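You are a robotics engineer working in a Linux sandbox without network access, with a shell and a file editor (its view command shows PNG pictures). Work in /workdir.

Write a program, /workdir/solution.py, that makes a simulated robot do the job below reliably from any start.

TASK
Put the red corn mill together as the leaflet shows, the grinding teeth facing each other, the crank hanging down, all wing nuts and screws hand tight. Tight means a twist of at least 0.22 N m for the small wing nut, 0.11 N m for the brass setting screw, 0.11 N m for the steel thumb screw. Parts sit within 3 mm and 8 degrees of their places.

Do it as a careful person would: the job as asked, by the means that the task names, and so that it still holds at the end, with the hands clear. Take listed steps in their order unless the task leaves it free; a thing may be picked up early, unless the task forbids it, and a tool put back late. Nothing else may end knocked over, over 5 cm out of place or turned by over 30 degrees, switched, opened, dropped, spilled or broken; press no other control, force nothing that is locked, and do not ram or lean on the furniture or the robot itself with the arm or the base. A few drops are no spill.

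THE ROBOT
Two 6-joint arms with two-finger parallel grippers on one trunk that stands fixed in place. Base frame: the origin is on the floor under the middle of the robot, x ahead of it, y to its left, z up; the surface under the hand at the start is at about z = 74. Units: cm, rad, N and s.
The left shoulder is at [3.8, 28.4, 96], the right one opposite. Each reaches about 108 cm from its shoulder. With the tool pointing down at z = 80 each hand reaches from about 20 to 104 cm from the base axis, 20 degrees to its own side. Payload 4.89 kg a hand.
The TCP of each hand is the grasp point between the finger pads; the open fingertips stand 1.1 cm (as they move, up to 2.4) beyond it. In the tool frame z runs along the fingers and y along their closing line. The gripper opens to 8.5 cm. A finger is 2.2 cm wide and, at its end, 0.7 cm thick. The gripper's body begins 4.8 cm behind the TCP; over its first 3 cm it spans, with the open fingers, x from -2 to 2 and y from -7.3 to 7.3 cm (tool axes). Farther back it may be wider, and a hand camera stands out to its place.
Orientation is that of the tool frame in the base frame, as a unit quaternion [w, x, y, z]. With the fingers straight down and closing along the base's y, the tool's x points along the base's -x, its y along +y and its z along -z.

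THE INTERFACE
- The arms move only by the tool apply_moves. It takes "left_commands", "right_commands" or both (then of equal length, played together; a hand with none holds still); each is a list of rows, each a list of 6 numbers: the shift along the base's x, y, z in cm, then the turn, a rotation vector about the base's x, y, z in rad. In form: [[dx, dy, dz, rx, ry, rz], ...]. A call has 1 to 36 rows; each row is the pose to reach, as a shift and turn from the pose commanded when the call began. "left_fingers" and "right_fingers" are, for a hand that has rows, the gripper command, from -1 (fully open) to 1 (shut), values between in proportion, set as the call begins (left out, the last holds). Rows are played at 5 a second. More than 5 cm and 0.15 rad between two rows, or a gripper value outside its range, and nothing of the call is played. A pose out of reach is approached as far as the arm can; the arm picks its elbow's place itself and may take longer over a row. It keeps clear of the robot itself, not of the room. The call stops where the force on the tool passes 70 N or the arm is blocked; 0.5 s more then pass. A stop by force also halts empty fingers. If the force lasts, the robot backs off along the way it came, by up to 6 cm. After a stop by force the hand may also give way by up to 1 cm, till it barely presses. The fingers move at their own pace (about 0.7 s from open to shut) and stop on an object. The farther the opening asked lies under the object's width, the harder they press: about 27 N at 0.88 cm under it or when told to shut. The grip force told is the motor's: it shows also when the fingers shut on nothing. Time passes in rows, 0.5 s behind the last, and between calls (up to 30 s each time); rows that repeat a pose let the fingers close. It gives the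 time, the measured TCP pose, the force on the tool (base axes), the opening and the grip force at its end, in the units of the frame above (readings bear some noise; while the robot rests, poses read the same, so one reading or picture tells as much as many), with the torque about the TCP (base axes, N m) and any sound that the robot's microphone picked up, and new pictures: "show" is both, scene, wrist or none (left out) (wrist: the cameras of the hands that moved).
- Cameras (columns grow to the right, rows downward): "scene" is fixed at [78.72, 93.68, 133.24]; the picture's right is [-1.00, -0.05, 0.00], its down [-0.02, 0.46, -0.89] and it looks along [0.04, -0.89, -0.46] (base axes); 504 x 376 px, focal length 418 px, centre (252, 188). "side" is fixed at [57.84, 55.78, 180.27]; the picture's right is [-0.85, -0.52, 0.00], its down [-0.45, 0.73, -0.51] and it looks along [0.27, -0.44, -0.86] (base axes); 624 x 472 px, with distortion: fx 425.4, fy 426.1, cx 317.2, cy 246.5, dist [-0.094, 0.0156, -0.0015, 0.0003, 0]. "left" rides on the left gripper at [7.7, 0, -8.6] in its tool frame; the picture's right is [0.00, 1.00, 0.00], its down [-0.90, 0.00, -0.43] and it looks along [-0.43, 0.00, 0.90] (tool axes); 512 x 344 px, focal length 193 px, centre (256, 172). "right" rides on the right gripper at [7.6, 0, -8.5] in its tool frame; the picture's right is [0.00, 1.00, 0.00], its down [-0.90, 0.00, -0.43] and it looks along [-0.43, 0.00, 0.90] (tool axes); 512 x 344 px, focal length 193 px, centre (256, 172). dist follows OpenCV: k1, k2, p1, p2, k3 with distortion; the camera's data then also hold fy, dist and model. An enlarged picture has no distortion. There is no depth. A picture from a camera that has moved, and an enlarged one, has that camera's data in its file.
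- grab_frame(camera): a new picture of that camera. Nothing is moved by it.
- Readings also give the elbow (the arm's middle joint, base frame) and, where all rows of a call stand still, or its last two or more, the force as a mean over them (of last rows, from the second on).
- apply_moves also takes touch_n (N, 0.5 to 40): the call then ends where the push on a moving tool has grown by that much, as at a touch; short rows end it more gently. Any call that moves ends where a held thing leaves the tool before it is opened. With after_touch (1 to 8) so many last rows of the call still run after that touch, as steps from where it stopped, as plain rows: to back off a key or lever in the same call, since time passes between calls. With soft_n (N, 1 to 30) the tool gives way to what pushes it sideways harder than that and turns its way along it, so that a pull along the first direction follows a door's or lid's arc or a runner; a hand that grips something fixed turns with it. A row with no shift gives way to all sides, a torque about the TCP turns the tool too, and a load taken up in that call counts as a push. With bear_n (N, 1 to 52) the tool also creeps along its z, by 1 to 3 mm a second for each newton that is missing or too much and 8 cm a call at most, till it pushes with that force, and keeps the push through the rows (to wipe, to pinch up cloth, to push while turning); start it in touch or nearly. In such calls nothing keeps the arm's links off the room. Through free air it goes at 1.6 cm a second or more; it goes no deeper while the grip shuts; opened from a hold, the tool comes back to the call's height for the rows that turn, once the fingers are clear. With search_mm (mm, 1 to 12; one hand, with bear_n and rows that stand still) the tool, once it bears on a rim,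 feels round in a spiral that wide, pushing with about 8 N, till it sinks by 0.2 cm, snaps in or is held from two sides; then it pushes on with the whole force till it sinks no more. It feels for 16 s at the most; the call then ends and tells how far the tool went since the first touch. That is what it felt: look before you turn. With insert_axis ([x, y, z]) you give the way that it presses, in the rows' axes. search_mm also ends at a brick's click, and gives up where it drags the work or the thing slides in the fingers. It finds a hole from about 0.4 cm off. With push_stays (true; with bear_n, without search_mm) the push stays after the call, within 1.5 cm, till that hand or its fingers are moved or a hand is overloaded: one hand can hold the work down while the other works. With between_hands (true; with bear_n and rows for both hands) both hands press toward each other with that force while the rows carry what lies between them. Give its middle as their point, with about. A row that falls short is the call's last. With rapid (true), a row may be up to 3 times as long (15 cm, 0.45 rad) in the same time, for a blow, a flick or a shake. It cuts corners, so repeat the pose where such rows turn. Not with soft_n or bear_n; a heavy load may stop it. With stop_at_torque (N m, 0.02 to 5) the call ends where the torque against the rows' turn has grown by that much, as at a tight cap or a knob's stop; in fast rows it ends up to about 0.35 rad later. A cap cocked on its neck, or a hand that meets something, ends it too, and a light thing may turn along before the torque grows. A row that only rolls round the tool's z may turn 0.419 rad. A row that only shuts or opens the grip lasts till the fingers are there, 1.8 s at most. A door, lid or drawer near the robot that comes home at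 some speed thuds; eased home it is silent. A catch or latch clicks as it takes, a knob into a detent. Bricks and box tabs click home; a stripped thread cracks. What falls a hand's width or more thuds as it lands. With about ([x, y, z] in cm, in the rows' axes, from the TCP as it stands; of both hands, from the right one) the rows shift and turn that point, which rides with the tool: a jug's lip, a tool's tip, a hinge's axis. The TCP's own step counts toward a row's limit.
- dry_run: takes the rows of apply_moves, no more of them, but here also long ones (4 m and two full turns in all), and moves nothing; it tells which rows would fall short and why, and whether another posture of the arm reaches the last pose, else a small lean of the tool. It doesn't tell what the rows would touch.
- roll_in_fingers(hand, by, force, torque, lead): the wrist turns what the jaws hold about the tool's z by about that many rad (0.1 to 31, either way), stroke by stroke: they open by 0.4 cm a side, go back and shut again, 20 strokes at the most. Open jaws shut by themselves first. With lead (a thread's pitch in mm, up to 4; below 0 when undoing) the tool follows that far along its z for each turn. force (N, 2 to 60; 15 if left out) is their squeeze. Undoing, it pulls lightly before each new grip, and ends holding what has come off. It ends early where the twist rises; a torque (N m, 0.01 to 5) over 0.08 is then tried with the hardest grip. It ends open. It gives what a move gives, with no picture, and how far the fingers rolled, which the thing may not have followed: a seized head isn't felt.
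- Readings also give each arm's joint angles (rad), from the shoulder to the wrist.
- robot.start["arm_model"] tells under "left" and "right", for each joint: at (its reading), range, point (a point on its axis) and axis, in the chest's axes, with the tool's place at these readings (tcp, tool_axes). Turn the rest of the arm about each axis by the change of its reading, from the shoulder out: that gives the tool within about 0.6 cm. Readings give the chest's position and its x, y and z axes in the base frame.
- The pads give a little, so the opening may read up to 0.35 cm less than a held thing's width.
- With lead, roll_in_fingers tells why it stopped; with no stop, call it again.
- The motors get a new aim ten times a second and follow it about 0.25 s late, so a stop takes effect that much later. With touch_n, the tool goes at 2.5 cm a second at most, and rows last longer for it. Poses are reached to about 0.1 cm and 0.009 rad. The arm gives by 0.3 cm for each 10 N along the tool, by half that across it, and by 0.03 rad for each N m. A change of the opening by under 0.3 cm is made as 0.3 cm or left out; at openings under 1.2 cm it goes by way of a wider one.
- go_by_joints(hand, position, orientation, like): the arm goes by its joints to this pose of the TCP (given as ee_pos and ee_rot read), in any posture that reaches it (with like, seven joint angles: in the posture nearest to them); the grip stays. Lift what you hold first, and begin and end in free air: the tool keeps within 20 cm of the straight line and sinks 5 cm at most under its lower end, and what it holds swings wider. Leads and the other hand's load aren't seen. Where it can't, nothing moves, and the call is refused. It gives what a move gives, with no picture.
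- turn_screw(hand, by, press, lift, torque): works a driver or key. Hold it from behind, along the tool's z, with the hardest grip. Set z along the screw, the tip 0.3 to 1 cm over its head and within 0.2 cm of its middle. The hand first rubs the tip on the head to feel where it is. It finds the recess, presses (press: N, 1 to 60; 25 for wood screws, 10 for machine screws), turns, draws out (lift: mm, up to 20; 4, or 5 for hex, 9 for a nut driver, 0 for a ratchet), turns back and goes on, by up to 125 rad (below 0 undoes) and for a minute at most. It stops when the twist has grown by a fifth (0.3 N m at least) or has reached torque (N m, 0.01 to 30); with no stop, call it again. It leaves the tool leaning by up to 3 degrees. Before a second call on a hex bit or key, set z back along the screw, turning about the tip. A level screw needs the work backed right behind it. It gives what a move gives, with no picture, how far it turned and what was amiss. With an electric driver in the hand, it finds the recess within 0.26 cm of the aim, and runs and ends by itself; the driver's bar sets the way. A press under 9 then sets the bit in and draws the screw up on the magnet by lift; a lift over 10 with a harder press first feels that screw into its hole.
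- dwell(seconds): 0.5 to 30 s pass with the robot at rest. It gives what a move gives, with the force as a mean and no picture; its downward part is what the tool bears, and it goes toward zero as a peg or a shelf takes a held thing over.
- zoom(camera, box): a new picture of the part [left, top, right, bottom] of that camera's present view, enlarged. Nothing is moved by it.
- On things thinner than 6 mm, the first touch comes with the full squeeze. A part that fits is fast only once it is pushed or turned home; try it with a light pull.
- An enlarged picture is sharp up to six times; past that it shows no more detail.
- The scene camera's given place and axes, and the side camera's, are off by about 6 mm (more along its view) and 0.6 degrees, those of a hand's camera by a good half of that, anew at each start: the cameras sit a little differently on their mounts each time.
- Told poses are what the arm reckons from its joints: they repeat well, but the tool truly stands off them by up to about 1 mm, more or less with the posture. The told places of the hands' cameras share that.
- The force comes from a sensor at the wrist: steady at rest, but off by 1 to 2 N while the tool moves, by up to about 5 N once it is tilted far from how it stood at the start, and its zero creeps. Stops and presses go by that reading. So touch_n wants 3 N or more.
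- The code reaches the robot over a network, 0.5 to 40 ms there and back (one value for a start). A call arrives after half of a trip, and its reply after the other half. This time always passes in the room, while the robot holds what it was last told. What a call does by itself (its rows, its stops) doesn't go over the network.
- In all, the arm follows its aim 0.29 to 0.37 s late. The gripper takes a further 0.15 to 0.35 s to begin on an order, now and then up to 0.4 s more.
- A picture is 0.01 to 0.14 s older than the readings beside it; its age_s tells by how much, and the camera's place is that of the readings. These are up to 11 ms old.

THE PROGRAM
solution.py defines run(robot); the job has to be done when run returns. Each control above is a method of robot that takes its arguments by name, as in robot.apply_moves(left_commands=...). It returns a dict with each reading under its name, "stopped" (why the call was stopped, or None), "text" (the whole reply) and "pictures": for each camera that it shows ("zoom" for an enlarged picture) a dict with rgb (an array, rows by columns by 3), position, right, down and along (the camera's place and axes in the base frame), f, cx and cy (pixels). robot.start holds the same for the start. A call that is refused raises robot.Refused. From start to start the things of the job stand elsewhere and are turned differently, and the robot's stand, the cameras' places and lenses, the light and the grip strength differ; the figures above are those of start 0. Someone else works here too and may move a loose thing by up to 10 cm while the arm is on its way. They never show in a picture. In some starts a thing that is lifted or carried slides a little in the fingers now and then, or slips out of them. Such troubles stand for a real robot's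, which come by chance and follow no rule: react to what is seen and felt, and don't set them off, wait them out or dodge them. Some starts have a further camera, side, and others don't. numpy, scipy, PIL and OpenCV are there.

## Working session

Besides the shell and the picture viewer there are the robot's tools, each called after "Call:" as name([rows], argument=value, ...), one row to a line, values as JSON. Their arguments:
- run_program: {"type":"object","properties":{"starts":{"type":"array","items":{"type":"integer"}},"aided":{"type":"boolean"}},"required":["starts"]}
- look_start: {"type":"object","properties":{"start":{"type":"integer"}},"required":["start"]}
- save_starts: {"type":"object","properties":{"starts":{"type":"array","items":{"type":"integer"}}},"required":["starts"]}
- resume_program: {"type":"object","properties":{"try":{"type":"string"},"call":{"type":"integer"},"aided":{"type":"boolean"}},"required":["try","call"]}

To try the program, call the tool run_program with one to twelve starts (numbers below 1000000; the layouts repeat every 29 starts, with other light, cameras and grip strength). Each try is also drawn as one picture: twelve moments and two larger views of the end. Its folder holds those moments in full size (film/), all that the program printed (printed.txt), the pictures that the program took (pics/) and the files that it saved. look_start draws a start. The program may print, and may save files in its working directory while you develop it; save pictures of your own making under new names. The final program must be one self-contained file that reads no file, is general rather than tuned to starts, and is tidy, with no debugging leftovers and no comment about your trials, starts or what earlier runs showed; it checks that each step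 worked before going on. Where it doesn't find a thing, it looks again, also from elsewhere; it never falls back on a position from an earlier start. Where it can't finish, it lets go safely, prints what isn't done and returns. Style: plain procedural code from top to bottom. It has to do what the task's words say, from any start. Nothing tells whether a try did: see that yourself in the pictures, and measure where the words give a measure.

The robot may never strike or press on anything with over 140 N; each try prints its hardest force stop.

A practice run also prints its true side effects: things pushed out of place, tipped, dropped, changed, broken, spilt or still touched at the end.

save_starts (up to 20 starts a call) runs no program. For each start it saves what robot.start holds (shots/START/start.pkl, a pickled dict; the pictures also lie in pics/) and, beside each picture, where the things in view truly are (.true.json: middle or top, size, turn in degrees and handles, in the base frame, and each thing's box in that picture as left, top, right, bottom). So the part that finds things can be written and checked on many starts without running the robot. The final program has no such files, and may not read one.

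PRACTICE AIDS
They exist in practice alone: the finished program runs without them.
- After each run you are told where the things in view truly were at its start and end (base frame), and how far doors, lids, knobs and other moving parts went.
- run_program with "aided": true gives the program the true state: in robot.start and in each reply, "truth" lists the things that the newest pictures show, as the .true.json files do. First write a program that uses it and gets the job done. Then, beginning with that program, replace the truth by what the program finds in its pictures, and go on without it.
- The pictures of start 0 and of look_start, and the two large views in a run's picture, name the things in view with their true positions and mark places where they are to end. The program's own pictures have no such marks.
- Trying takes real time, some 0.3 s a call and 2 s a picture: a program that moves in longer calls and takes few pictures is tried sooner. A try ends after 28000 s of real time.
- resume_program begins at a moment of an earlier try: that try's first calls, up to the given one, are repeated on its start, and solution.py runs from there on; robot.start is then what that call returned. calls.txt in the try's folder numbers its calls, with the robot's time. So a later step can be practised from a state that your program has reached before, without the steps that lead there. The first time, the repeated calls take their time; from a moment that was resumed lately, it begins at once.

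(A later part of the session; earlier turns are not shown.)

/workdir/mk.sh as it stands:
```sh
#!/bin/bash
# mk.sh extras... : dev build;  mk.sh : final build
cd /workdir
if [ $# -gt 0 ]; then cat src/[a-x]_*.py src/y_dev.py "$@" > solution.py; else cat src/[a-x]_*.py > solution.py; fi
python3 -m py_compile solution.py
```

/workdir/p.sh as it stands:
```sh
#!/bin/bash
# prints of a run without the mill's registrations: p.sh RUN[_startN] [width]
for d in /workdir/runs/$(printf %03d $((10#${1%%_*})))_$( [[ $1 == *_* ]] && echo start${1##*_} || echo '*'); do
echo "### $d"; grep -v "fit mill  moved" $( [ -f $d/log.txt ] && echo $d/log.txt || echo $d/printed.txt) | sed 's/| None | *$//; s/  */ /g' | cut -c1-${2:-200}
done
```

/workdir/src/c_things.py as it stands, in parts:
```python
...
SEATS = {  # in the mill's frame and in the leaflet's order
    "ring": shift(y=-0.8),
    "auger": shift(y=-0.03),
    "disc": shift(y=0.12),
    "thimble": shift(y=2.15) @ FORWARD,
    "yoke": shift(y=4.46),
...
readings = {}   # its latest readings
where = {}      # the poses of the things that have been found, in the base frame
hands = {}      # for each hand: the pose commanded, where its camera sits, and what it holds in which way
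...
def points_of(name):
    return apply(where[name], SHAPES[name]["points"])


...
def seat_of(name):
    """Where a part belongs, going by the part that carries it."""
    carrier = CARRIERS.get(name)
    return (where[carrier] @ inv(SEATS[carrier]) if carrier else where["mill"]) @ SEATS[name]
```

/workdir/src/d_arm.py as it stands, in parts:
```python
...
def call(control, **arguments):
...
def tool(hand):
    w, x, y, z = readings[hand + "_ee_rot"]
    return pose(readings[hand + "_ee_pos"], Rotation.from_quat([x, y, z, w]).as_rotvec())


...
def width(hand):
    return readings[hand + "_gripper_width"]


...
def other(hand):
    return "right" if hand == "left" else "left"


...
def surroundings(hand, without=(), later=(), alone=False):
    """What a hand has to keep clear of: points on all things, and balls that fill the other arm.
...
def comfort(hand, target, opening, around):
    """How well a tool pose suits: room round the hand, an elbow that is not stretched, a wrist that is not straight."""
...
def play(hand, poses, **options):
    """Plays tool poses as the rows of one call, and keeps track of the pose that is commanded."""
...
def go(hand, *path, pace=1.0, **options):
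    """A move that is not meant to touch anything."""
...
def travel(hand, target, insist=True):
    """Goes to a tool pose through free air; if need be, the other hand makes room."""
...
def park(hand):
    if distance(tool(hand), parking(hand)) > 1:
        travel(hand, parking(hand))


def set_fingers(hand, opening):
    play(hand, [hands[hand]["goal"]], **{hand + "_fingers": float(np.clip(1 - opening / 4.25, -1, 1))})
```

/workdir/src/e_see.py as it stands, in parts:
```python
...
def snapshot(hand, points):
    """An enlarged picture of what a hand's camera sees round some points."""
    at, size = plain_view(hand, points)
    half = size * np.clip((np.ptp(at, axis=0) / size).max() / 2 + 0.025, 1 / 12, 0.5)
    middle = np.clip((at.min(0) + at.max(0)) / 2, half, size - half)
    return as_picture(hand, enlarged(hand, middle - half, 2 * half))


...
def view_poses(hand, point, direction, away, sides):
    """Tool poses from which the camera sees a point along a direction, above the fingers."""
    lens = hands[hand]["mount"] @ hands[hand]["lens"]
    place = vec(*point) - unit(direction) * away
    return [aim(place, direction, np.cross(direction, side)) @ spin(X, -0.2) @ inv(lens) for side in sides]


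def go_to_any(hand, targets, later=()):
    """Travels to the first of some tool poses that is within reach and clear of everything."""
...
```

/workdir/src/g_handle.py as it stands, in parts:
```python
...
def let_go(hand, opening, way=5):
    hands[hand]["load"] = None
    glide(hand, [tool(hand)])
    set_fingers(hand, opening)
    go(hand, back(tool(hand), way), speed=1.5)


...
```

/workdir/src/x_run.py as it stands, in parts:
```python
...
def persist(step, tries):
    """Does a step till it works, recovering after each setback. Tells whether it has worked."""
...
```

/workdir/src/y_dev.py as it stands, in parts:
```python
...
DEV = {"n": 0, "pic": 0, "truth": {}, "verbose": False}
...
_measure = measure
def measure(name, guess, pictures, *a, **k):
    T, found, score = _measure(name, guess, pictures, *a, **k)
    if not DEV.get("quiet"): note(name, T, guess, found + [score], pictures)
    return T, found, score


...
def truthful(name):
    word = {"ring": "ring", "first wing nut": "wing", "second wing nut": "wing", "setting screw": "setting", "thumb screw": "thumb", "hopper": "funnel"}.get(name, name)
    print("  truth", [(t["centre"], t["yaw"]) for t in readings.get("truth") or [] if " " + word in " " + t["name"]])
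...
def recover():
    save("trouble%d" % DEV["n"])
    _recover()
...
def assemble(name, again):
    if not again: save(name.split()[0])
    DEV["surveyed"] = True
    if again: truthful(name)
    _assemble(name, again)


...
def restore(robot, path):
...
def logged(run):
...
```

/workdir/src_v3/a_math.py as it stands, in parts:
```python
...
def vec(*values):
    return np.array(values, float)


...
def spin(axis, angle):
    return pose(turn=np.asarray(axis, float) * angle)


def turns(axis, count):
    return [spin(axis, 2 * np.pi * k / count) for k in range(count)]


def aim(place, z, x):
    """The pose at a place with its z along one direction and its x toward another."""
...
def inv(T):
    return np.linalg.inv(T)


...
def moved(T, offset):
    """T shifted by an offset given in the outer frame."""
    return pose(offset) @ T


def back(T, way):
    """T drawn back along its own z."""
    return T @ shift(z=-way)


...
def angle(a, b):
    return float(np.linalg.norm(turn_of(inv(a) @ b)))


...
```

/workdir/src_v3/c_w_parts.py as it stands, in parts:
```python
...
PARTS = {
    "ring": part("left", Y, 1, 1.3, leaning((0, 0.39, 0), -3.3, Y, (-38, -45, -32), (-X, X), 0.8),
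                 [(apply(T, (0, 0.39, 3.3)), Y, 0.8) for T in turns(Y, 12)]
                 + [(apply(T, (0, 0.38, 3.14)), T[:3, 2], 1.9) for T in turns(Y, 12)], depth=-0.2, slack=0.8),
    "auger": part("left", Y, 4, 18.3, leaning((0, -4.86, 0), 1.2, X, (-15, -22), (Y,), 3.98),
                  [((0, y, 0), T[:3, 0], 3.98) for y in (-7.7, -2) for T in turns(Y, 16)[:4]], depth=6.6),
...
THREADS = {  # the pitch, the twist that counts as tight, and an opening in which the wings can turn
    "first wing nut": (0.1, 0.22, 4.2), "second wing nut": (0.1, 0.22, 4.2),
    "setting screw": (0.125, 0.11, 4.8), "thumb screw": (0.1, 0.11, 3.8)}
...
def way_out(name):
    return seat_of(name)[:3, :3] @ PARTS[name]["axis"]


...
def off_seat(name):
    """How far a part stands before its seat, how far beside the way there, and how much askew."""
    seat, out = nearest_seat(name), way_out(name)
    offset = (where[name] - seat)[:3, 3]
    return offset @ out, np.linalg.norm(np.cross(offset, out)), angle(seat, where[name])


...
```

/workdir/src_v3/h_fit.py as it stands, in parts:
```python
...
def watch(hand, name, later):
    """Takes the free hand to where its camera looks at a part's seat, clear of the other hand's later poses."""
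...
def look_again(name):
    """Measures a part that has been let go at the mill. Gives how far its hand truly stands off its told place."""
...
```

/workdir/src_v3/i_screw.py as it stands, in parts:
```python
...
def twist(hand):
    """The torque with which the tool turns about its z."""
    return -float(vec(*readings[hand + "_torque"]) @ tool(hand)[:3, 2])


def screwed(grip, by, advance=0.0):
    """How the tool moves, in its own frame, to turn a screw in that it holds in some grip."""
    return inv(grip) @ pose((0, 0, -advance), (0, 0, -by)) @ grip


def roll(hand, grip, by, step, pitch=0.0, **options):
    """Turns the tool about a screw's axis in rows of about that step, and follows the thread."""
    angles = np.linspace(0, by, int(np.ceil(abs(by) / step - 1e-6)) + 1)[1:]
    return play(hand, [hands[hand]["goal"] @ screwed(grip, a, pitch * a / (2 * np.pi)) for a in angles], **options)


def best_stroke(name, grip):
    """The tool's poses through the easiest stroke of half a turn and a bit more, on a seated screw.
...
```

```bash
cd /workdir; grep -n "== before" runs/034_start16/log.txt | head -8; cat > x3.py <<'E'
def tighten(name):
    hand, (pitch, tight, opening) = PARTS[name]["hand"], THREADS[name]
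    grip, thickness = PARTS[name]["grips"][0]
    sweep = best_stroke(name, grip)
    watch(other(hand), name, sweep)
    sag = look_again(name)
    start = moved(sweep[0], way_out(name) * off_seat(name)[0] - sag)
    wings = start[:3, :2].T @ where[name][:3, 0]
    done = max(0, (np.arctan2(wings[1], wings[0]) + 0.15) % np.pi - 0.15)
    set_fingers(hand, opening)
    travel(hand, back(start @ screwed(grip, done), 3))
    go(hand, start @ screwed(grip, done), speed=0.5, touch_n=8)
    total = 0
    for k in range(30):
        idle = twist(hand)
        set_fingers(hand, 0); T0 = tool(hand); c = twist(hand) - idle
        st = roll(hand, grip, np.pi - done, 0.13, pitch, stop_at_torque=0.4 * tight + 0.06)
        a = angle(T0, tool(hand)); total += a
        tw, F = twist(hand), readings[hand + "_force"]
        set_fingers(hand, opening)
        print(f"  stroke {k} turned {a:.2f} total {total:.2f} idle {idle:.2f} closing {c:.2f} end {tw - twist(hand):.2f} idle {twist(hand):.2f} F {F} y {tool(hand)[1, 3]:.2f}")
        if st: break
        roll(hand, grip, -np.pi, np.pi / 8)
        done = 0
    if done + a > 2: roll(hand, grip, -np.pi, np.pi / 8)
    for rnd in range(4):
        idle = twist(hand); set_fingers(hand, 0); T0 = tool(hand); log = []
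        for k in range(8):
            play(hand, [hands[hand]["goal"] @ screwed(grip, 0.035)] * 2); first = twist(hand) - idle; call("dwell", seconds=1.5)
            log.append(f"{angle(T0, tool(hand)):.3f}:{first:.2f}/{twist(hand) - idle:.2f}/w{width(hand)}")
            if width(hand) > thickness + 0.25: break
        print("  ", *log)
        print("   decay", np.round([(call("dwell", seconds=s), twist(hand) - idle)[1] for s in (1, 2, 5, 10)], 2), width(hand))
        lag = max(width(hand) - thickness, 0) / 2.2
        set_fingers(hand, opening); roll(hand, grip, -lag - 0.001, 0.2)
    where[name] = aim(seat_of(name)[:3, 3], way_out(name), tool(hand)[:3, 0])
    let_go(hand, opening, 4)
def run(robot):
    restore(robot, "/workdir/runs/034_start16/state_yoke.pkl")
    persist(lambda again: assemble("first wing nut", again), 1)
    truthful("first wing nut")
run = logged(run)
E
./mk.sh x3.py
```

```text
30:== before ring at call 84 t=134.3 cpu=169 rss=599
44:== before auger at call 108 t=204.5 cpu=185 rss=638
69:== before disc at call 151 t=293.3 cpu=214 rss=881
83:== before thimble at call 175 t=347.8 cpu=231 rss=881
97:== before yoke at call 202 t=417.5 cpu=252 rss=881
115:== before first at call 235 t=483.2 cpu=274 rss=1001
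133:== before second at call 322 t=701.5 cpu=294 rss=1189
151:== before setting at call 415 t=945.1 cpu=318 rss=1252
```

Call:
resume_program(try="034_start16", call=202, aided=true)

```text
start 16: the program ran to its end; ended at 772 s after 152 calls; force stops 0; side effects: none; picture: runs/038_start16/film.png
truly, at the start (base frame, cm): notched grinding ring middle [80.5, 34.9, 79.0], turned 90.0 degrees; feed auger middle [70.2, 27.4, 77.8], turned 0.0 degrees; hubbed grinding disc middle [80.5, 28.6, 79.1], turned 90.0 degrees; brass thrust thimble middle [75.2, -3.3, 75.8], turned -58.0 degrees; bridge yoke middle [84.0, 20.2, 76.1], turned 91.0 degrees; brass shaft collar middle [68.9, -3.5, 75.4], turned -85.0 degrees; mill crank middle [71.0, -27.4, 75.4], turned -73.0 degrees; arched plate guard middle [70.5, 5.0, 77.6], turned -90.0 degrees; funnel hopper middle [71.6, -45.3, 79.4], turned -110.0 degrees; wooden hopper cover middle [98.3, -38.3, 76.0], turned -70.0 degrees; small wing nut middle [87.9, 33.4, 75.9], turned -101.0 degrees; small wing nut middle [91.5, 30.2, 75.9], turned -90.0 degrees; brass setting screw middle [91.5, 24.2, 77.2], turned -90.0 degrees; steel thumb screw middle [70.5, -14.5, 77.2], turned -90.0 degrees
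truly, at the end (base frame, cm): notched grinding ring middle [85.5, -0.1, 90.4], turned 0.0 degrees; feed auger middle [85.5, -6.6, 90.4], turned 8.0 degrees; hubbed grinding disc middle [85.6, 1.4, 90.4], turned 7.0 degrees; brass thrust thimble middle [85.5, 3.3, 90.4], turned 0.0 degrees; bridge yoke middle [84.0, 20.2, 76.1], turned 91.0 degrees; brass shaft collar middle [68.9, -3.5, 75.4], turned -85.0 degrees; mill crank middle [71.0, -27.4, 75.4], turned -73.0 degrees; arched plate guard middle [70.5, 5.0, 77.6], turned -90.0 degrees; funnel hopper middle [71.6, -45.3, 79.4], turned -110.0 degrees; wooden hopper cover middle [98.3, -38.3, 76.0], turned -70.0 degrees; small wing nut middle [79.9, 6.2, 90.5], turned 0.0 degrees; small wing nut middle [91.5, 30.2, 75.9], turned -90.0 degrees; brass setting screw middle [91.5, 24.2, 77.2], turned -90.0 degrees; steel thumb screw middle [70.5, -14.5, 77.2], turned -90.0 degrees; corn mill leaflet middle [113.3, 20.6, 87.3], turned -106.0 degrees
```

```bash
cd /workdir; ./p.sh 38 300
```

```text
### /workdir/runs/038_start16
== before first at call 202 t=419.0 cpu=1 rss=297
 #206 fit first wing nut at [87.88 33.38 75.08] moved [ 0.04 0.07 -0.01] 0.004 found [0.92 0.53] [154]
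 #208 fit first wing nut at [87.91 33.34 75.05] moved [ 0.03 -0.04 -0.02] 0.002 found [0.92 0.9 0.55] [155]
 #210 fit first wing nut at [87.94 33.34 75.09] moved [ 0.03 -0. 0.03] 0.004 found [0.94 0.56] [156]
 #211 close left first wing nut w=0.43 of 0.45 tries 2 grip [0. 0. 3.6] [3.14 0. 0. ] z [-0. -0. -1.]
 #217 fit first wing nut off seat [-0.12 1.98 0.07] [-0.012 -0.002 -0.002] moved [-0.16 0.01 -0.01] 0.015 found [0.86 0.86 0.49] [158]
 slid [-0.2 -0.1 -0. ] [-0.02 -0. 0. ]
 #221 fit first wing nut off seat [-0.01 1.96 0.09] [-0.006 -0.007 -0.001] moved [ 0.02 0.02 -0. ] 0.006 found [0.92 0.79 0.49] [160]
 #224 fit first wing nut off seat [ 0.04 1.16 -0.01] [-0.004 -0.009 -0.002] moved [-0.01 -0.02 -0.01] 0.007 found [0.88 0.85 0.48] [162]
 #235 fit first wing nut off seat [-0.01 0.6 0.01] [-0.001 3.138 -0.001] moved [-0.1 -0.11 0.04] 0.004 found [0.96 0.91 0.57] [164]
 stroke 0 turned 3.14 total 3.14 idle -0.11 closing -0.02 end 0.03 idle -0.13 F [-3.3, 1.8, -3.6] y 9.49
 stroke 1 turned 3.14 total 6.28 idle -0.14 closing 0.03 end 0.04 idle -0.13 F [-2.9, 1.7, -3.6] y 9.46
 stroke 2 turned 3.14 total 9.42 idle -0.12 closing 0.02 end 0.04 idle -0.13 F [-3.3, 1.7, -3.2] y 9.41
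 stroke 3 turned 3.14 total 12.56 idle -0.13 closing -0.02 end 0.03 idle -0.12 F [-4.1, 4.2, -3.4] y 9.38
 stroke 4 turned 3.14 total 15.70 idle -0.13 closing -0.01 end 0.04 idle -0.14 F [-2.2, 1.4, -3.3] y 9.30
 stroke 5 turned 3.14 total 18.84 idle -0.12 closing 0.02 end 0.04 idle -0.14 F [-2.6, 1.9, -3.7] y 9.28
 stroke 6 turned 3.14 total 21.98 idle -0.13 closing 0.01 end 0.04 idle -0.14 F [-2.9, 2.2, -3.8] y 9.21
 stroke 7 turned 3.14 total 25.12 idle -0.12 closing -0.01 end 0.04 idle -0.14 F [-3.7, 3.3, -0.9] y 9.18
 stroke 8 turned 3.14 total 28.26 idle -0.13 closing 0.02 end 0.04 idle -0.13 F [-2.9, 1.6, -3.9] y 9.08
 stroke 9 turned 3.14 total 31.40 idle -0.13 closing -0.00 end 0.03 idle -0.13 F [0.2, 2.2, -3.6] y 9.03
 stroke 10 turned 2.89 total 34.29 idle -0.13 closing -0.00 end -0.20 idle -0.13 F [0.0, 0.8, -3.4] y 8.97
 0.031:0.19/0.17/w0.43 0.064:0.18/0.19/w0.43 0.097:0.22/0.22/w0.43 0.132:0.25/0.24/w0.49 0.170:0.27/0.25/w0.49 0.202:0.29/0.28/w0.49 0.240:0.30/0.25/w0.49 0.271:0.29/0.27/w0.49
 decay [0.28 0.27 0.28 0.27] 0.49
 0.024:0.47/0.44/w0.49 0.055:0.56/0.51/w0.56 0.093:0.57/0.56/w0.65 0.123:0.64/0.62/w0.72
 decay [0.61 0.61 0.6 0.61] 0.72
 0.028:0.52/0.51/w0.52 0.061:0.56/0.53/w0.59 0.091:0.63/0.60/w0.65 0.126:0.65/0.64/w0.72
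 decay [0.63 0.63 0.63 0.63] 0.72
 0.028:0.53/0.51/w0.52 0.064:0.57/0.57/w0.65 0.100:0.65/0.62/w0.72
 decay [0.61 0.61 0.61 0.62] 0.72
 #354 fit first wing nut off seat [-0.01 0.04 0. ] [ 0.001 -0.002 0.001] moved [-0.01 0.04 0. ] 0.017 found [0.94 0.87 0.54] [166]
 truth [([79.9, 6.2, 90.5], 0.0), ([91.5, 30.2, 75.9], -90.0)]
```

```bash
cd /workdir; for s in 16 15 2 17; do ./p.sh 34_$s 170 | sed -n '/before yoke/,/before collar/p' | grep -E "before|off seat|felt" | grep -v "slid" | awk '/before/{if(p)print p; print; p=""; next} /felt/{print p; print; p=""; next} {p=$0}'; done
```

```text
== before yoke at call 202 t=417.5 cpu=252 rss=881
 #235 fit yoke off seat [-0. 0.03 -0.06] [-0.002 0.001 0.001] moved [-0. 0.03 -0.06] 0.003 found [0.88 0.89 0.43] [64]
== before first at call 235 t=483.2 cpu=274 rss=1001
 #264 fit first wing nut off seat [-0.01 0.59 0.01] [-0. 3.138 0.001] moved [-0.03 -0.06 0.06] 0.010 found [0.97 0.91 0.58] [73]
 felt [0. 0.22 0.25 0.3 0.31 0.31 0.36 0.45]
 #322 fit first wing nut off seat [-0.01 0.05 0.02] [-0. 2.95 -0.001] moved [-0.01 0.05 0.02] 0.018 found [0.96 0.92 0.58] [75]
== before second at call 322 t=701.5 cpu=294 rss=1189
 #354 fit second wing nut off seat [ 0.05 0.67 -0.05] [-0.001 3.141 0.007] moved [-0. -0.16 0.11] 0.075 found [0.92 0.86 0.5 ] [84]
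 felt [0. 0.21 0.26 0.31 0.27 0.38 0.36]
 #415 fit second wing nut off seat [-0. 0.08 -0.02] [-0.004 -0.317 -0.002] moved [-0. 0.08 -0.02] 0.019 found [0.95 0.93 0.57] [86]
== before setting at call 415 t=945.1 cpu=318 rss=1252
 #446 fit setting screw off seat [ 0.03 0.68 -0.09] [-0.005 2.793 0.033] moved [ 0.01 -0.15 0.15] 0.021 found [0.74 0.5 0.49] [95]
 felt [0. 0.11 0.13 0.16 0.16 0.18 0.2 ]
 #503 fit setting screw off seat [ 0. 0.04 -0.05] [-0.002 2.847 0.008] moved [0. 0.01 0.01] 0.011 found [0.5 0.79 0.53] [97]
== before collar at call 503 t=1167.8 cpu=333 rss=1252
== before yoke at call 202 t=421.6 cpu=264 rss=908
 #231 fit yoke off seat [-0.01 0.04 -0.07] [-0.002 0. 0.001] moved [-0.01 0.04 -0.07] 0.002 found [0.88 0.86 0.42] [62]
== before first at call 231 t=480.7 cpu=282 rss=986
 #261 fit first wing nut off seat [-0.01 0.57 0.01] [-0.002 -3.14 0.004] moved [ 0.16 -0.07 -0.11] 0.004 found [0.94 0.9 0.55] [71]
 felt [0. 0.25 0.26 0.3 0.31 0.32 0.43]
 #318 fit first wing nut off seat [-0.01 0.02 0.01] [ 0.002 2.974 -0.007] moved [-0.01 0.02 0.01] 0.012 found [0.96 0.92 0.57] [73]
== before second at call 318 t=699.1 cpu=302 rss=1189
 #357 fit second wing nut off seat [-0.06 0.51 -0. ] [ 0.003 -3.125 -0.01 ] moved [0.06 0.03 0.13] 0.083 found [0.86 0.78 0.5 ] [86]
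 felt [0. 0.14 0.2 0.08 0.23 0.27 0.24 0.33 0.31 0.27 0.4 0.31 0.47]
 #420 fit second wing nut off seat [-0.02 -0.04 0.05] [-0.007 2.772 -0.005] moved [-0.02 -0.04 0.05] 0.017 found [0.95 0.85 0.54] [88]
== before setting at call 420 t=964.1 cpu=337 rss=1192
 #451 fit setting screw off seat [-0.06 0.66 -0.06] [ 0.005 -3.124 -0.024] moved [ 0.12 0.04 -0.01] 0.015 found [0.77 0.75 0.47] [97]
 felt [0. 0.07 0.11 0.11 0.13 0.11 0.19 0.19]
 #509 fit setting screw off seat [ 0.01 0.01 -0.1 ] [ 0.013 -3.041 -0.016] moved [ 0.01 -0.03 -0.03] 0.015 found [0.81 0.79 0.5 ] [99]
== before collar at call 509 t=1196.4 cpu=352 rss=1192
== before yoke at call 203 t=444.9 cpu=253 rss=943
 #237 fit yoke off seat [ 0.01 0.04 -0.08] [0.002 0. 0.001] moved [ 0.01 0.04 -0.08] 0.002 found [0.86 0.83 0.45] [64]
== before first at call 237 t=518.5 cpu=273 rss=1007
 #268 fit first wing nut off seat [0. 0.58 0.01] [-0. -3.139 -0.002] moved [ 0.02 -0.15 -0.1 ] 0.005 found [0.86 0.9 0.55] [73]
 felt [0. 0.18 0.21 0.27 0.29 0.34 0.38]
 #325 fit first wing nut off seat [0. 0.03 0.02] [ 0. 3.01 -0.003] moved [0. 0.03 0.02] 0.043 found [0.95 0.91 0.53] [75]
== before second at call 325 t=743.2 cpu=296 rss=1208
 #353 fit second wing nut off seat [-0.06 0.62 0.02] [ 0.001 -3.123 -0.007] moved [ 0.06 -0.15 0.03] 0.080 found [0.83 0.87 0.47] [84]
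 felt [0. 0.19 0.2 0.23 0.26 0.31 0.32 0.32]
 #415 fit second wing nut off seat [0. 0.01 0.01] [-0. 3.129 -0.002] moved [0. 0.01 0.01] 0.029 found [0.85 0.85 0.5 ] [86]
== before setting at call 415 t=981.4 cpu=317 rss=1223
 #444 fit setting screw off seat [ 0.02 0.69 -0.1 ] [ 0.005 -3.066 -0.031] moved [-0.03 -0.02 -0.05] 0.036 found [0.76 0.8 0.51] [95]
 felt [0. 0.13 0.16 0.16 0.19]
 #499 fit setting screw off seat [ 0.01 -0. -0.07] [ 0.007 -2.989 -0.024] moved [-0. -0.04 0. ] 0.022 found [0.76 0.83 0.49] [97]
== before collar at call 499 t=1200.6 cpu=331 rss=1223
== before yoke at call 197 t=422.8 cpu=254 rss=949
 #227 fit yoke off seat [ 0.02 0.03 -0.07] [-0. 0.001 0. ] moved [ 0.02 0.03 -0.07] 0.001 found [0.88 0.85 0.41] [60]
== before first at call 227 t=487.2 cpu=270 rss=976
 #256 fit first wing nut off seat [-0. 0.61 0.01] [0.003 3.14 0. ] moved [-0. -0.08 0.04] 0.005 found [0.94 0.9 0.54] [69]
 felt [0. 0.21 0.23 0.3 0.32 0.34]
 #312 fit first wing nut off seat [0. 0.06 0.03] [ 0.005 3.011 -0.003] moved [0. 0.06 0.03] 0.020 found [0.95 0.91 0.54] [71]
== before second at call 312 t=702.8 cpu=291 rss=1205
 #344 fit second wing nut off seat [ 0.01 0.65 -0.04] [-0.005 -3.139 -0.008] moved [-0.03 -0.12 0.07] 0.072 found [0.86 0.8 0.47] [80]
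 felt [0. 0.17 0.33 0.36]
 #402 fit second wing nut off seat [0. 0.05 0.01] [-0.006 -0.232 -0.003] moved [0. 0.05 0.01] 0.021 found [0.95 0.89 0.53] [82]
== before setting at call 402 t=948.4 cpu=317 rss=1246
 #432 fit setting screw off seat [ 0.02 0.72 -0.18] [0.021 2.773 0.052] moved [-0.06 -0.1 -0.05] 0.015 found [0.59 0.57 0.49] [91]
 felt [0. 0.1 0.12 0.15 0.14 0.17 0.2 ]
 #489 fit setting screw off seat [ 0.01 0.05 -0.07] [0.001 2.832 0.003] moved [-0.01 0.03 0. ] 0.014 found [0.5 0.68 0.51] [93]
== before collar at call 489 t=1174.2 cpu=331 rss=1246
```

```bash
cd /workdir; ./p.sh 34_16 170 | sed -n '/before yoke/,/before setting/p'; sed -n 260,325p runs/034_start16/calls.txt | awk '{printf "%s:%s ", $1,$2}'
```

```text
== before yoke at call 202 t=417.5 cpu=252 rss=881
 #206 fit yoke at [84.08 19.96 76.16] moved [ 0.13 0.04 -0.01] 0.008 found [0.74 0.43] [54]
 #208 fit yoke at [84.07 19.9 76.13] moved [-0.01 -0.06 -0.03] 0.007 found [0.73 0.88 0.46] [55]
 #210 fit yoke at [84.04 19.91 76.12] moved [-0.03 0.01 -0.01] 0.004 found [0.92 0.52] [56]
 #211 close left yoke w=1.4 of 1.41 tries 2 grip [-0.9 0.2 2.5] [0. 2.79 0. ] z [ 0.34 0.01 -0.94]
 #216 fit yoke off seat [-0.12 3. 0.03] [0.012 0.003 0.004] moved [-0.14 -0.03 0.09] 0.011 found [0.85 0.92 0.51] [58]
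 slid [ 0.1 -0.1 -0.1] [-0.01 0. -0. ]
 #220 fit yoke off seat [ 0.02 3.03 -0.08] [0.005 0.004 0.004] moved [-0. 0. -0.01] 0.002 found [0.86 0.89 0.49] [60]
 #223 fit yoke off seat [0. 2.09 0.03] [-0.004 -0.006 -0.005] moved [-0. -0. -0.01] 0.001 found [0.8 0.91 0.47] [62]
 #235 fit yoke off seat [-0. 0.03 -0.06] [-0.002 0.001 0.001] moved [-0. 0.03 -0.06] 0.003 found [0.88 0.89 0.43] [64]
== before first at call 235 t=483.2 cpu=274 rss=1001
 #239 fit first wing nut at [87.88 33.4 75.07] moved [ 0.04 0.09 -0.02] 0.003 found [0.92 0.52] [65]
 #241 fit first wing nut at [87.9 33.37 75.06] moved [ 0.03 -0.03 -0.02] 0.002 found [0.92 0.9 0.54] [66]
 #243 fit first wing nut at [87.95 33.36 75.07] moved [ 0.05 -0.01 0.02] 0.005 found [0.92 0.55] [67]
 #244 close left first wing nut w=0.43 of 0.45 tries 2 grip [0. 0. 3.6] [3.14 0. 0. ] z [-0. -0. -1.]
 #250 fit first wing nut off seat [-0.08 1.98 -0.03] [ 0.002 -0.004 -0.007] moved [-0.15 0.02 -0.05] 0.010 found [0.85 0.78 0.47] [69]
 #253 fit first wing nut off seat [ 0.09 1.18 -0.04] [ 0.001 -0. -0.005] moved [-0.13 0.05 -0.03] 0.007 found [0.89 0.79 0.46] [71]
 #264 fit first wing nut off seat [-0.01 0.59 0.01] [-0. 3.138 0.001] moved [-0.03 -0.06 0.06] 0.010 found [0.97 0.91 0.58] [73]
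 felt [0. 0.22 0.25 0.3 0.31 0.31 0.36 0.45]
 #322 fit first wing nut off seat [-0.01 0.05 0.02] [-0. 2.95 -0.001] moved [-0.01 0.05 0.02] 0.018 found [0.96 0.92 0.58] [75]
== before second at call 322 t=701.5 cpu=294 rss=1189
 #327 fit second wing nut at [91.46 30.06 75.09] moved [-0.02 -0.02 0.02] 0.004 found [0.88 0.48] [76]
 #330 fit second wing nut at [91.5 30.08 75.07] moved [ 0.04 0.03 -0.03] 0.001 found [0.88 0.89 0.5 ] [77]
 #332 fit second wing nut at [91.53 30.11 75.05] moved [ 0.03 0.02 -0.02] 0.008 found [0.89 0.59] [78]
 #333 close left second wing nut w=0.43 of 0.45 tries 2 grip [0. 0. 3.6] [3.14 0. 0. ] z [-0.01 -0. -1. ]
 #340 fit second wing nut off seat [0.05 2.05 0. ] [ 0.072 -0.008 -0.002] moved [ 0.04 0.02 -0.04] 0.011 found [0.84 0.76 0.45] [80]
 #343 fit second wing nut off seat [-0.02 1.07 -0. ] [ 0.07 -0.008 -0. ] moved [ 0.04 -0. -0.04] 0.013 found [0.83 0.77 0.48] [82]
 #354 fit second wing nut off seat [ 0.05 0.67 -0.05] [-0.001 3.141 0.007] moved [-0. -0.16 0.11] 0.075 found [0.92 0.86 0.5 ] [84]
 felt [0. 0.21 0.26 0.31 0.27 0.38 0.36]
 #415 fit second wing nut off seat [-0. 0.08 -0.02] [-0.004 -0.317 -0.002] moved [-0. 0.08 -0.02] 0.019 found [0.95 0.93 0.57] [86]
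== before setting at call 415 t=945.1 cpu=318 rss=1252
260:544.4 261:545.8 262:549.4 263:549.4 264:551.0 265:554.9 266:559.2 267:563.2 268:565.6 269:567.9 270:573.7 271:575.9 272:578.1 273:579.5 274:585.2 275:587.6 276:589.8 277:591.9 278:597.5 279:599.3 280:601.5 281:603.5 282:609.2 283:611.0 284:613.2 285:614.6 286:620.2 287:622.1 288:624.4 289:625.8 290:631.4 291:633.2 292:635.5 293:637.5 294:643.5 295:645.7 296:648.0 297:650.0 298:655.6 299:657.4 300:659.7 301:661.4 302:667.0 303:669.4 304:671.6 305:673.2 306:678.9 307:680.7 308:682.9 309:684.3 310:690.2 311:691.2 312:692.2 313:693.2 314:694.2 315:695.3 316:696.3 317:697.3 318:698.5 319:699.9 320:701.5 321:701.5 322:702.4 323:709.0 324:710.2 325:715.3 
```

```bash
cd /workdir; cat > x3.py <<'E'
def run(robot):
    restore(robot, "/workdir/runs/034_start16/state_cover.pkl")
    DEV["quiet"] = True
    for name in ("first wing nut", "second wing nut"):
        hand = PARTS[name]["hand"]; g, th = PARTS[name]["grips"][0]
        park(other(hand))
        try:
            around = surroundings(hand, [name], alone=True); out = way_out(name); opts = []
            for dip in (0, 0.03, 0.06):
                for turn in turns(Z, 2):
                    U = where[name] @ turn
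                    T = aim(U[:3, 3], out + dip * Z, U[:3, 0]) @ g
                    opts.append((min(comfort(hand, back(T @ screwed(g, a), w), 2.5, around) for w in (0, 4) for a in (-1.2, 0, 0.8)) - 3 * dip, T))
            sc, T = max(opts, key=lambda o: o[0]); print(name, "comfort", sc)
            set_fingers(hand, 2.5); travel(hand, back(T, 4))
            def phase(U):
                x = U[:3, 0]; return (np.arctan2(x[2], x[0]) + np.pi / 2) % np.pi - np.pi / 2
            def seen(a):
                p = snapshot(hand, points_of(name))
                U, f, s = measure(name, where[name] @ spin(Z, -a), [p], (0.1, 0.1, 0.1, 0.01, 0.01, 0.25))
                where[name] = U
                return round(phase(U), 3)
            print("  wings at", seen(0))
            go(hand, T, speed=0.5, touch_n=8); idle = twist(hand)
            set_fingers(hand, 0)
            for step, n in ((-0.05, 22), (0.05, 26), (-0.05, 26)):
                log = []
                for k in range(n):
                    play(hand, [hands[hand]["goal"] @ screwed(g, step, 0.1 * step / 6.283)] * 2); a = twist(hand) - idle
                    more = [(call("dwell", seconds=0.5), twist(hand) - idle)[1] for _ in range(2)]
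                    log.append(f"{phase(tool(hand)):.2f}:{a:.2f}/{more[0]:.2f}/{more[1]:.2f}")
                print("  ", *log)
            set_fingers(hand, 2.5)
            r = call("roll_in_fingers", hand=hand, by=3.0, force=15, torque=0.3, lead=1.0)
            print("  ", " ".join(l for l in r["text"].split("\n") if not l.startswith(("left_", "right_", "chest", "truth")))[:600])
            hands[hand]["goal"] = tool(hand); print("   tool", phase(tool(hand)))
            go(hand, back(tool(hand), 4)); go(hand, back(T, 4))
            best = max((measure(name, where[name] @ spin(Z, a), [p], (0.1, 0.1, 0.1, 0.01, 0.01, 0.2)) for p in [snapshot(hand, points_of(name))] for a in np.arange(0, 3.1, 0.4)), key=lambda f: f[2])
            print("  wings at", phase(best[0]), best[2])
            park(hand)
        except Setback as e:
            print("setback", e); recover()
run = logged(run)
E
./mk.sh x3.py
```

```text
(no output)
```

Call:
resume_program(try="034_start16", call=698, aided=true)

```text
start 16: the program ran to its end; ended at 2160 s after 468 calls; force stops 0; side effects: none; picture: runs/039_start16/film.png
truly, at the start (base frame, cm): notched grinding ring middle [80.5, 34.9, 79.0], turned 90.0 degrees; feed auger middle [70.2, 27.4, 77.8], turned 0.0 degrees; hubbed grinding disc middle [80.5, 28.6, 79.1], turned 90.0 degrees; brass thrust thimble middle [75.2, -3.3, 75.8], turned -58.0 degrees; bridge yoke middle [84.0, 20.2, 76.1], turned 91.0 degrees; brass shaft collar middle [68.9, -3.5, 75.4], turned -85.0 degrees; mill crank middle [71.0, -27.4, 75.4], turned -73.0 degrees; arched plate guard middle [70.5, 5.0, 77.6], turned -90.0 degrees; funnel hopper middle [71.6, -45.3, 79.4], turned -110.0 degrees; wooden hopper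 cover middle [98.3, -38.3, 76.0], turned -70.0 degrees; small wing nut middle [87.9, 33.4, 75.9], turned -101.0 degrees; small wing nut middle [91.5, 30.2, 75.9], turned -90.0 degrees; brass setting screw middle [91.5, 24.2, 77.2], turned -90.0 degrees; steel thumb screw middle [70.5, -14.5, 77.2], turned -90.0 degrees
truly, at the end (base frame, cm): notched grinding ring middle [85.5, -0.1, 90.4], turned 0.0 degrees; hubbed grinding disc middle [85.6, 1.5, 90.4], turned 4.0 degrees; brass thrust thimble middle [85.5, 3.4, 90.4], turned 0.0 degrees; bridge yoke middle [85.5, 5.0, 90.4], turned -168.0 degrees; brass shaft collar middle [85.5, -13.8, 90.4], turned 180.0 degrees; mill crank middle [85.2, -18.6, 84.7], turned -93.0 degrees; arched plate guard middle [85.5, -0.5, 95.1], turned -90.0 degrees; funnel hopper middle [85.5, -6.0, 99.3], turned -46.0 degrees; wooden hopper cover middle [98.3, -38.3, 76.0], turned -70.0 degrees; small wing nut middle [79.9, 6.2, 90.5], turned 0.0 degrees; small wing nut middle [91.1, 6.2, 90.5], turned -180.0 degrees; brass setting screw middle [85.5, 6.1, 90.4], turned -180.0 degrees; steel thumb screw middle [85.5, -15.6, 93.1], turned 139.0 degrees
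```

```bash
cd /workdir; ./p.sh 39 900
```

```text
### /workdir/runs/039_start16
first wing nut comfort 3.772385002862669
 wings at 0.191
 0.14:-0.20/-0.15/-0.20 0.09:-0.18/-0.12/-0.10 0.04:-0.12/-0.12/-0.07 -0.01:-0.11/-0.12/-0.12 -0.06:-0.07/-0.03/-0.03 -0.11:-0.03/-0.01/-0.04 -0.16:0.00/-0.00/-0.02 -0.21:0.00/0.01/0.01 -0.26:-0.02/-0.01/-0.02 -0.31:-0.04/-0.02/-0.03 -0.36:-0.04/-0.02/-0.03 -0.41:-0.03/-0.04/-0.04 -0.46:-0.01/-0.01/-0.02 -0.51:-0.03/-0.02/-0.03 -0.56:-0.05/-0.03/-0.04 -0.61:-0.02/-0.02/-0.02 -0.66:-0.01/-0.02/-0.01 -0.71:-0.03/-0.03/-0.03 -0.76:-0.02/-0.02/-0.03 -0.81:-0.04/-0.04/-0.03 -0.86:-0.03/-0.02/-0.02 -0.91:-0.01/0.00/-0.05
 -0.86:-0.04/-0.02/-0.03 -0.81:0.01/0.02/0.02 -0.76:0.02/0.02/0.02 -0.72:0.01/0.00/-0.01 -0.66:0.02/0.00/0.02 -0.61:0.00/-0.02/0.00 -0.56:0.02/-0.01/-0.01 -0.51:0.02/0.01/-0.03 -0.46:0.01/0.00/-0.01 -0.41:0.03/0.01/-0.02 -0.36:0.03/-0.01/-0.03 -0.31:0.00/0.03/-0.02 -0.26:-0.02/0.00/0.01 -0.21:0.02/0.01/-0.05 -0.16:0.00/0.00/0.00 -0.11:0.03/0.03/-0.01 -0.06:0.03/0.08/0.07 -0.02:0.12/0.08/0.03 0.04:0.09/0.13/0.04 0.08:0.15/0.08/0.08 0.13:0.21/0.15/0.17 0.18:0.18/0.24/0.15 0.23:0.30/0.27/0.24 0.28:0.32/0.27/0.27 0.32:0.32/0.34/0.31 0.38:0.37/0.38/0.36
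 0.34:-0.26/-0.25/-0.25 0.30:-0.37/-0.28/-0.31 0.25:-0.29/-0.23/-0.27 0.19:-0.25/-0.19/-0.18 0.14:-0.19/-0.15/-0.18 0.09:-0.21/-0.17/-0.12 0.04:-0.12/-0.15/-0.10 -0.01:-0.13/-0.05/-0.04 -0.06:-0.08/-0.10/0.00 -0.12:-0.08/-0.04/-0.05 -0.16:-0.05/-0.03/-0.01 -0.21:-0.05/-0.04/-0.04 -0.26:-0.05/-0.04/0.01 -0.31:-0.02/-0.03/-0.01 -0.36:-0.04/-0.00/-0.05 -0.41:-0.02/0.00/-0.03 -0.47:-0.04/-0.01/-0.01 -0.51:-0.03/-0.03/-0.03 -0.56:-0.03/-0.04/-0.02 -0.61:-0.05/-0.06/-0.05 -0.66:-0.04/-0.02/-0.03 -0.71:-0.05/-0.05/-0.04 -0.76:-0.04/-0.03/-0.03 -0.81:-0.04/-0.04/-0.04 -0.86:-0.05/-0.04/-0.04 -0.91:-0.05/-0.04/-0.06
 #928 t=1881 l p [79.94 8.91 90.49] F [0.5, 1.1, -4.6] T [-0.62, -0.14, 0.09] w 1.28 0.1 | fingers rolled: 1.379 strokes: 3 stopped: the twist at the wrist rose to the torque asked for
 time_s: 1881.0 fingers rolled: 1.379 strokes: 3 stopped: the twist at the wrist rose to the torque asked for
 tool 0.5942907678810356
 wings at 0.5752701230899344 0.482421875
second wing nut comfort 3.4319271989723403
 wings at 0.312
 0.27:-0.34/-0.29/-0.21 0.21:-0.30/-0.23/-0.27 0.16:-0.26/-0.14/-0.19 0.12:-0.16/-0.19/-0.22 0.06:-0.20/-0.17/-0.13 0.01:-0.09/-0.10/-0.15 -0.04:-0.15/-0.13/-0.01 -0.09:-0.07/-0.05/-0.04 -0.14:-0.05/-0.06/-0.03 -0.19:-0.04/-0.02/-0.04 -0.24:-0.01/-0.02/-0.03 -0.29:-0.03/-0.03/-0.02 -0.34:-0.04/-0.02/-0.03 -0.39:-0.05/-0.01/-0.02 -0.43:-0.03/-0.03/-0.03 -0.49:-0.03/-0.05/-0.04 -0.54:-0.04/-0.04/-0.03 -0.59:-0.04/-0.04/-0.03 -0.63:-0.04/-0.04/-0.04 -0.68:-0.05/-0.05/-0.04 -0.74:-0.04/-0.04/-0.05 -0.79:-0.03/-0.03/-0.01
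 -0.74:0.01/0.02/0.02 -0.69:0.03/0.01/0.02 -0.64:0.02/-0.01/-0.01 -0.59:0.01/0.01/0.02 -0.54:0.03/0.02/0.01 -0.49:0.02/-0.01/-0.01 -0.44:0.01/0.01/0.01 -0.39:0.02/0.02/0.02 -0.34:0.03/0.00/-0.01 -0.29:0.01/0.01/0.00 -0.24:0.02/0.02/0.02 -0.19:0.03/-0.00/-0.00 -0.14:0.04/0.01/0.03 -0.09:0.07/0.03/0.03 -0.04:0.10/0.05/0.08 0.01:0.16/0.12/0.06 0.06:0.17/0.16/0.07 0.10:0.22/0.12/0.18 0.15:0.24/0.17/0.18 0.20:0.29/0.26/0.21 0.25:0.33/0.25/0.20 0.30:0.31/0.27/0.25 0.35:0.40/0.36/0.30 0.40:0.47/0.45/0.39 0.45:0.48/0.46/0.46 0.49:0.50/0.53/0.48
 0.45:0.16/0.19/0.13 0.42:-0.45/-0.44/-0.33 0.37:-0.47/-0.40/-0.39 0.32:-0.39/-0.36/-0.30 0.27:-0.37/-0.32/-0.29 0.22:-0.33/-0.24/-0.23 0.17:-0.29/-0.21/-0.26 0.12:-0.19/-0.18/-0.24 0.07:-0.20/-0.11/-0.12 0.02:-0.18/-0.06/-0.11 -0.04:-0.13/-0.04/-0.06 -0.08:-0.04/-0.02/-0.04 -0.14:-0.05/-0.05/-0.06 -0.19:-0.06/-0.03/-0.05 -0.24:-0.05/-0.02/-0.06 -0.29:-0.04/-0.03/-0.07 -0.34:-0.06/-0.03/-0.02 -0.39:-0.05/-0.03/-0.04 -0.44:-0.05/-0.04/-0.04 -0.48:-0.06/-0.04/-0.05 -0.54:-0.04/-0.03/-0.04 -0.59:-0.03/-0.03/-0.02 -0.64:-0.06/-0.04/-0.06 -0.69:-0.06/-0.06/-0.05 -0.74:-0.05/-0.05/-0.03 -0.79:-0.06/-0.06/-0.05
 #1162 t=2152 l p [91.06 8.94 90.62] F [-0.3, 1.7, -4.3] T [-0.58, -0.14, 0.2] w 3.28 0.1 | fingers rolled: 1.396 strokes: 2 stopped: the twist at the wrist rose to the torque asked for
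 time_s: 2152.2 fingers rolled: 1.396 strokes: 2 stopped: the twist at the wrist rose to the torque asked for
 tool 0.21221879474404748
 wings at 0.22397736386440936 0.5055042613636364
```

```bash
cd /workdir; cat > x4.py <<'E'
def phase(U):
    x = U[:3, 0]; return (np.arctan2(x[2], x[0]) + np.pi / 2) % np.pi - np.pi / 2
def depth_picture(name, tag):
    point = seat_of(name)[:3, 3] + 0.3 * Y
    side = np.sign(SEATS[name][0, 3])
    go_to_any("right", [T for away in (17, 19, 22) for T in view_poses("right", point, vec(0.35 if side < 0 else 0, 0.12, -1), away, [Y, -X, X])])
    call("dwell", seconds=1)
    p = snapshot("right", point[None]); cv2.imwrite(f"depth_{tag}.png", p["rgb"][:, :, ::-1])
    M = _measure("mill", where["mill"], [p], [0.1] * 3 + [0.0005] * 3, seat_of(name))[0]
    U = _measure(name, where[name], [p], (0.1, 0.1, 0.1, 0.002, 0.002, 0.1))[0]
    print("  depth", tag, (inv(M) @ U)[:3, 3].round(4), "phase", round(phase(U), 3), "cam", tool("right")[:3, 3].round(2))
def tighten(name):
    hand, (pitch, tight, opening) = PARTS[name]["hand"], THREADS[name]
    grip, thickness = PARTS[name]["grips"][0]
    sweep = best_stroke(name, grip)
    watch(other(hand), name, sweep)
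    sag = look_again(name)
    start = moved(sweep[0], way_out(name) * off_seat(name)[0] - sag)
    wings = start[:3, :2].T @ where[name][:3, 0]
    done = max(0, (np.arctan2(wings[1], wings[0]) + 0.15) % np.pi - 0.15)
    depth_picture(name, name[0] + "0"); watch(other(hand), name, sweep)
    set_fingers(hand, opening)
    travel(hand, back(start @ screwed(grip, done), 3))
    go(hand, start @ screwed(grip, done), speed=0.5, touch_n=8)
    def tws(n): return np.round([(call("dwell", seconds=0.5), twist(hand) - idle)[1] for _ in range(n)], 2)
    for k in range(10):
        idle = twist(hand)
        set_fingers(hand, 0)
        st = roll(hand, grip, np.pi - done, 0.13, pitch, stop_at_torque=0.4 * tight + 0.06)
        print(f"  stroke {k} end {twist(hand) - idle:.2f}", tws(4), st)
        set_fingers(hand, opening)
        roll(hand, grip, -np.pi, np.pi / 8)
        done = 0
    idle = twist(hand); set_fingers(hand, 0); roll(hand, grip, 2, 0.13, pitch); log = []
    for k in range(17):
        play(hand, [hands[hand]["goal"] @ screwed(grip, 0.1 if k < 7 else 0.07, 0.0014)] * 2)
        log.append(f"{phase(tool(hand)):.2f}:{twist(hand) - idle:.2f}{tws(2)}")
        if twist(hand) - idle > DEV["limit"]: break
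    print("  ", *log)
    where[name] = aim(seat_of(name)[:3, 3], way_out(name), tool(hand)[:3, 0])
    let_go(hand, opening, 7)
    depth_picture(name, name[0] + "1")
def run(robot):
    restore(robot, "/workdir/runs/034_start16/state_yoke.pkl"); DEV["limit"] = 0.4; DEV["quiet"] = True
    for name in NAMES: persist(lambda again: assemble(name, again), 1)
run = logged(run)
E
echo 'NAMES=("first wing nut","second wing nut")' > x5.py; ./mk.sh x4.py x5.py
```

```text
(no output)
```

Call:
resume_program(try="034_start16", call=202, aided=true)

```text
start 16: the program ran to its end; ended at 770 s after 198 calls; force stops 0; side effects: pm nut is still touched; picture: runs/040_start16/film.png
truly, at the start (base frame, cm): notched grinding ring middle [80.5, 34.9, 79.0], turned 90.0 degrees; feed auger middle [70.2, 27.4, 77.8], turned 0.0 degrees; hubbed grinding disc middle [80.5, 28.6, 79.1], turned 90.0 degrees; brass thrust thimble middle [75.2, -3.3, 75.8], turned -58.0 degrees; bridge yoke middle [84.0, 20.2, 76.1], turned 91.0 degrees; brass shaft collar middle [68.9, -3.5, 75.4], turned -85.0 degrees; mill crank middle [71.0, -27.4, 75.4], turned -73.0 degrees; arched plate guard middle [70.5, 5.0, 77.6], turned -90.0 degrees; funnel hopper middle [71.6, -45.3, 79.4], turned -110.0 degrees; wooden hopper cover middle [98.3, -38.3, 76.0], turned -70.0 degrees; small wing nut middle [87.9, 33.4, 75.9], turned -101.0 degrees; small wing nut middle [91.5, 30.2, 75.9], turned -90.0 degrees; brass setting screw middle [91.5, 24.2, 77.2], turned -90.0 degrees; steel thumb screw middle [70.5, -14.5, 77.2], turned -90.0 degrees
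truly, at the end (base frame, cm): notched grinding ring middle [85.5, -0.1, 90.4], turned 0.0 degrees; feed auger middle [85.5, -6.6, 90.4], turned 8.0 degrees; hubbed grinding disc middle [85.6, 1.4, 90.4], turned 7.0 degrees; brass thrust thimble middle [85.5, 3.3, 90.4], turned 0.0 degrees; bridge yoke middle [84.0, 20.2, 76.1], turned 91.0 degrees; brass shaft collar middle [68.9, -3.5, 75.4], turned -85.0 degrees; mill crank middle [71.0, -27.4, 75.4], turned -73.0 degrees; arched plate guard middle [70.5, 5.0, 77.6], turned -90.0 degrees; funnel hopper middle [71.6, -45.3, 79.4], turned -110.0 degrees; wooden hopper cover middle [98.3, -38.3, 76.0], turned -70.0 degrees; small wing nut middle [79.9, 6.2, 90.5], turned 0.0 degrees; small wing nut middle [91.1, 7.5, 90.5], turned 0.0 degrees; brass setting screw middle [91.5, 24.2, 77.2], turned -90.0 degrees; steel thumb screw middle [70.5, -14.5, 77.2], turned -90.0 degrees; corn mill leaflet middle [113.3, 20.6, 87.3], turned -106.0 degrees
setback: the second wing nut has not caught its thread
```

```bash
cd /workdir; ./p.sh 40 700; echo 'NAMES=("yoke","first wing nut","second wing nut")' > x5.py; ./mk.sh x4.py x5.py
```

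```text
### /workdir/runs/040_start16
== before first at call 202 t=419.0 cpu=1 rss=298
 #211 close left first wing nut w=0.43 of 0.45 tries 2 grip [0. 0. 3.6] [3.14 0. 0. ] z [ 0. 0. -1.]
 depth f0 [-5.596 5.541 -0.029] phase -0.009 cam [77.9 -0.7 96.4]
 stroke 0 end 0.01 [0. 0.01 0.01 0.01] None
 stroke 1 end 0.03 [-0.01 -0.01 0. 0. ] None
 stroke 2 end 0.02 [0. 0.01 0.01 0.01] None
 stroke 3 end 0.04 [0. 0.02 0.02 0.02] None
 stroke 4 end 0.04 [0.04 0.01 0.02 0.02] None
 stroke 5 end 0.02 [-0.01 0. 0. 0. ] None
 stroke 6 end 0.04 [0.01 0.01 0.02 0.02] None
 stroke 7 end 0.03 [0.02 0.02 0.02 0.02] None
 stroke 8 end 0.04 [0.02 0.02 0.02 0.03] None
 stroke 9 end 0.03 [-0.01 0. 0. 0.01] None
 -1.04:0.03[0.02 0.02] -0.94:-0.01[-0.01 0. ] -0.85:0.01[0.01 0.01] -0.74:-0.01[ 0.01 -0. ] -0.64:0.04[0.04 0.03] -0.54:-0.00[0.01 0.02] -0.44:0.07[0.06 0.06] -0.37:0.12[0.11 0.11] -0.31:0.16[0.15 0.14] -0.24:0.18[0.18 0.19] -0.17:0.24[0.25 0.23] -0.10:0.27[0.28 0.27] -0.03:0.28[0.28 0.29] 0.03:0.50[0.52 0.51]
 depth f1 [-5.598 4.992 -0.021] phase -0.005 cam [77.95 -0.73 96.39]
== before second at call 375 t=705.7 cpu=16 rss=298
 #386 close left second wing nut w=0.43 of 0.45 tries 2 grip [0. 0. 3.6] [3.14 0. 0. ] z [-0. 0. -1.]
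setback: the second wing nut has not caught its thread
```

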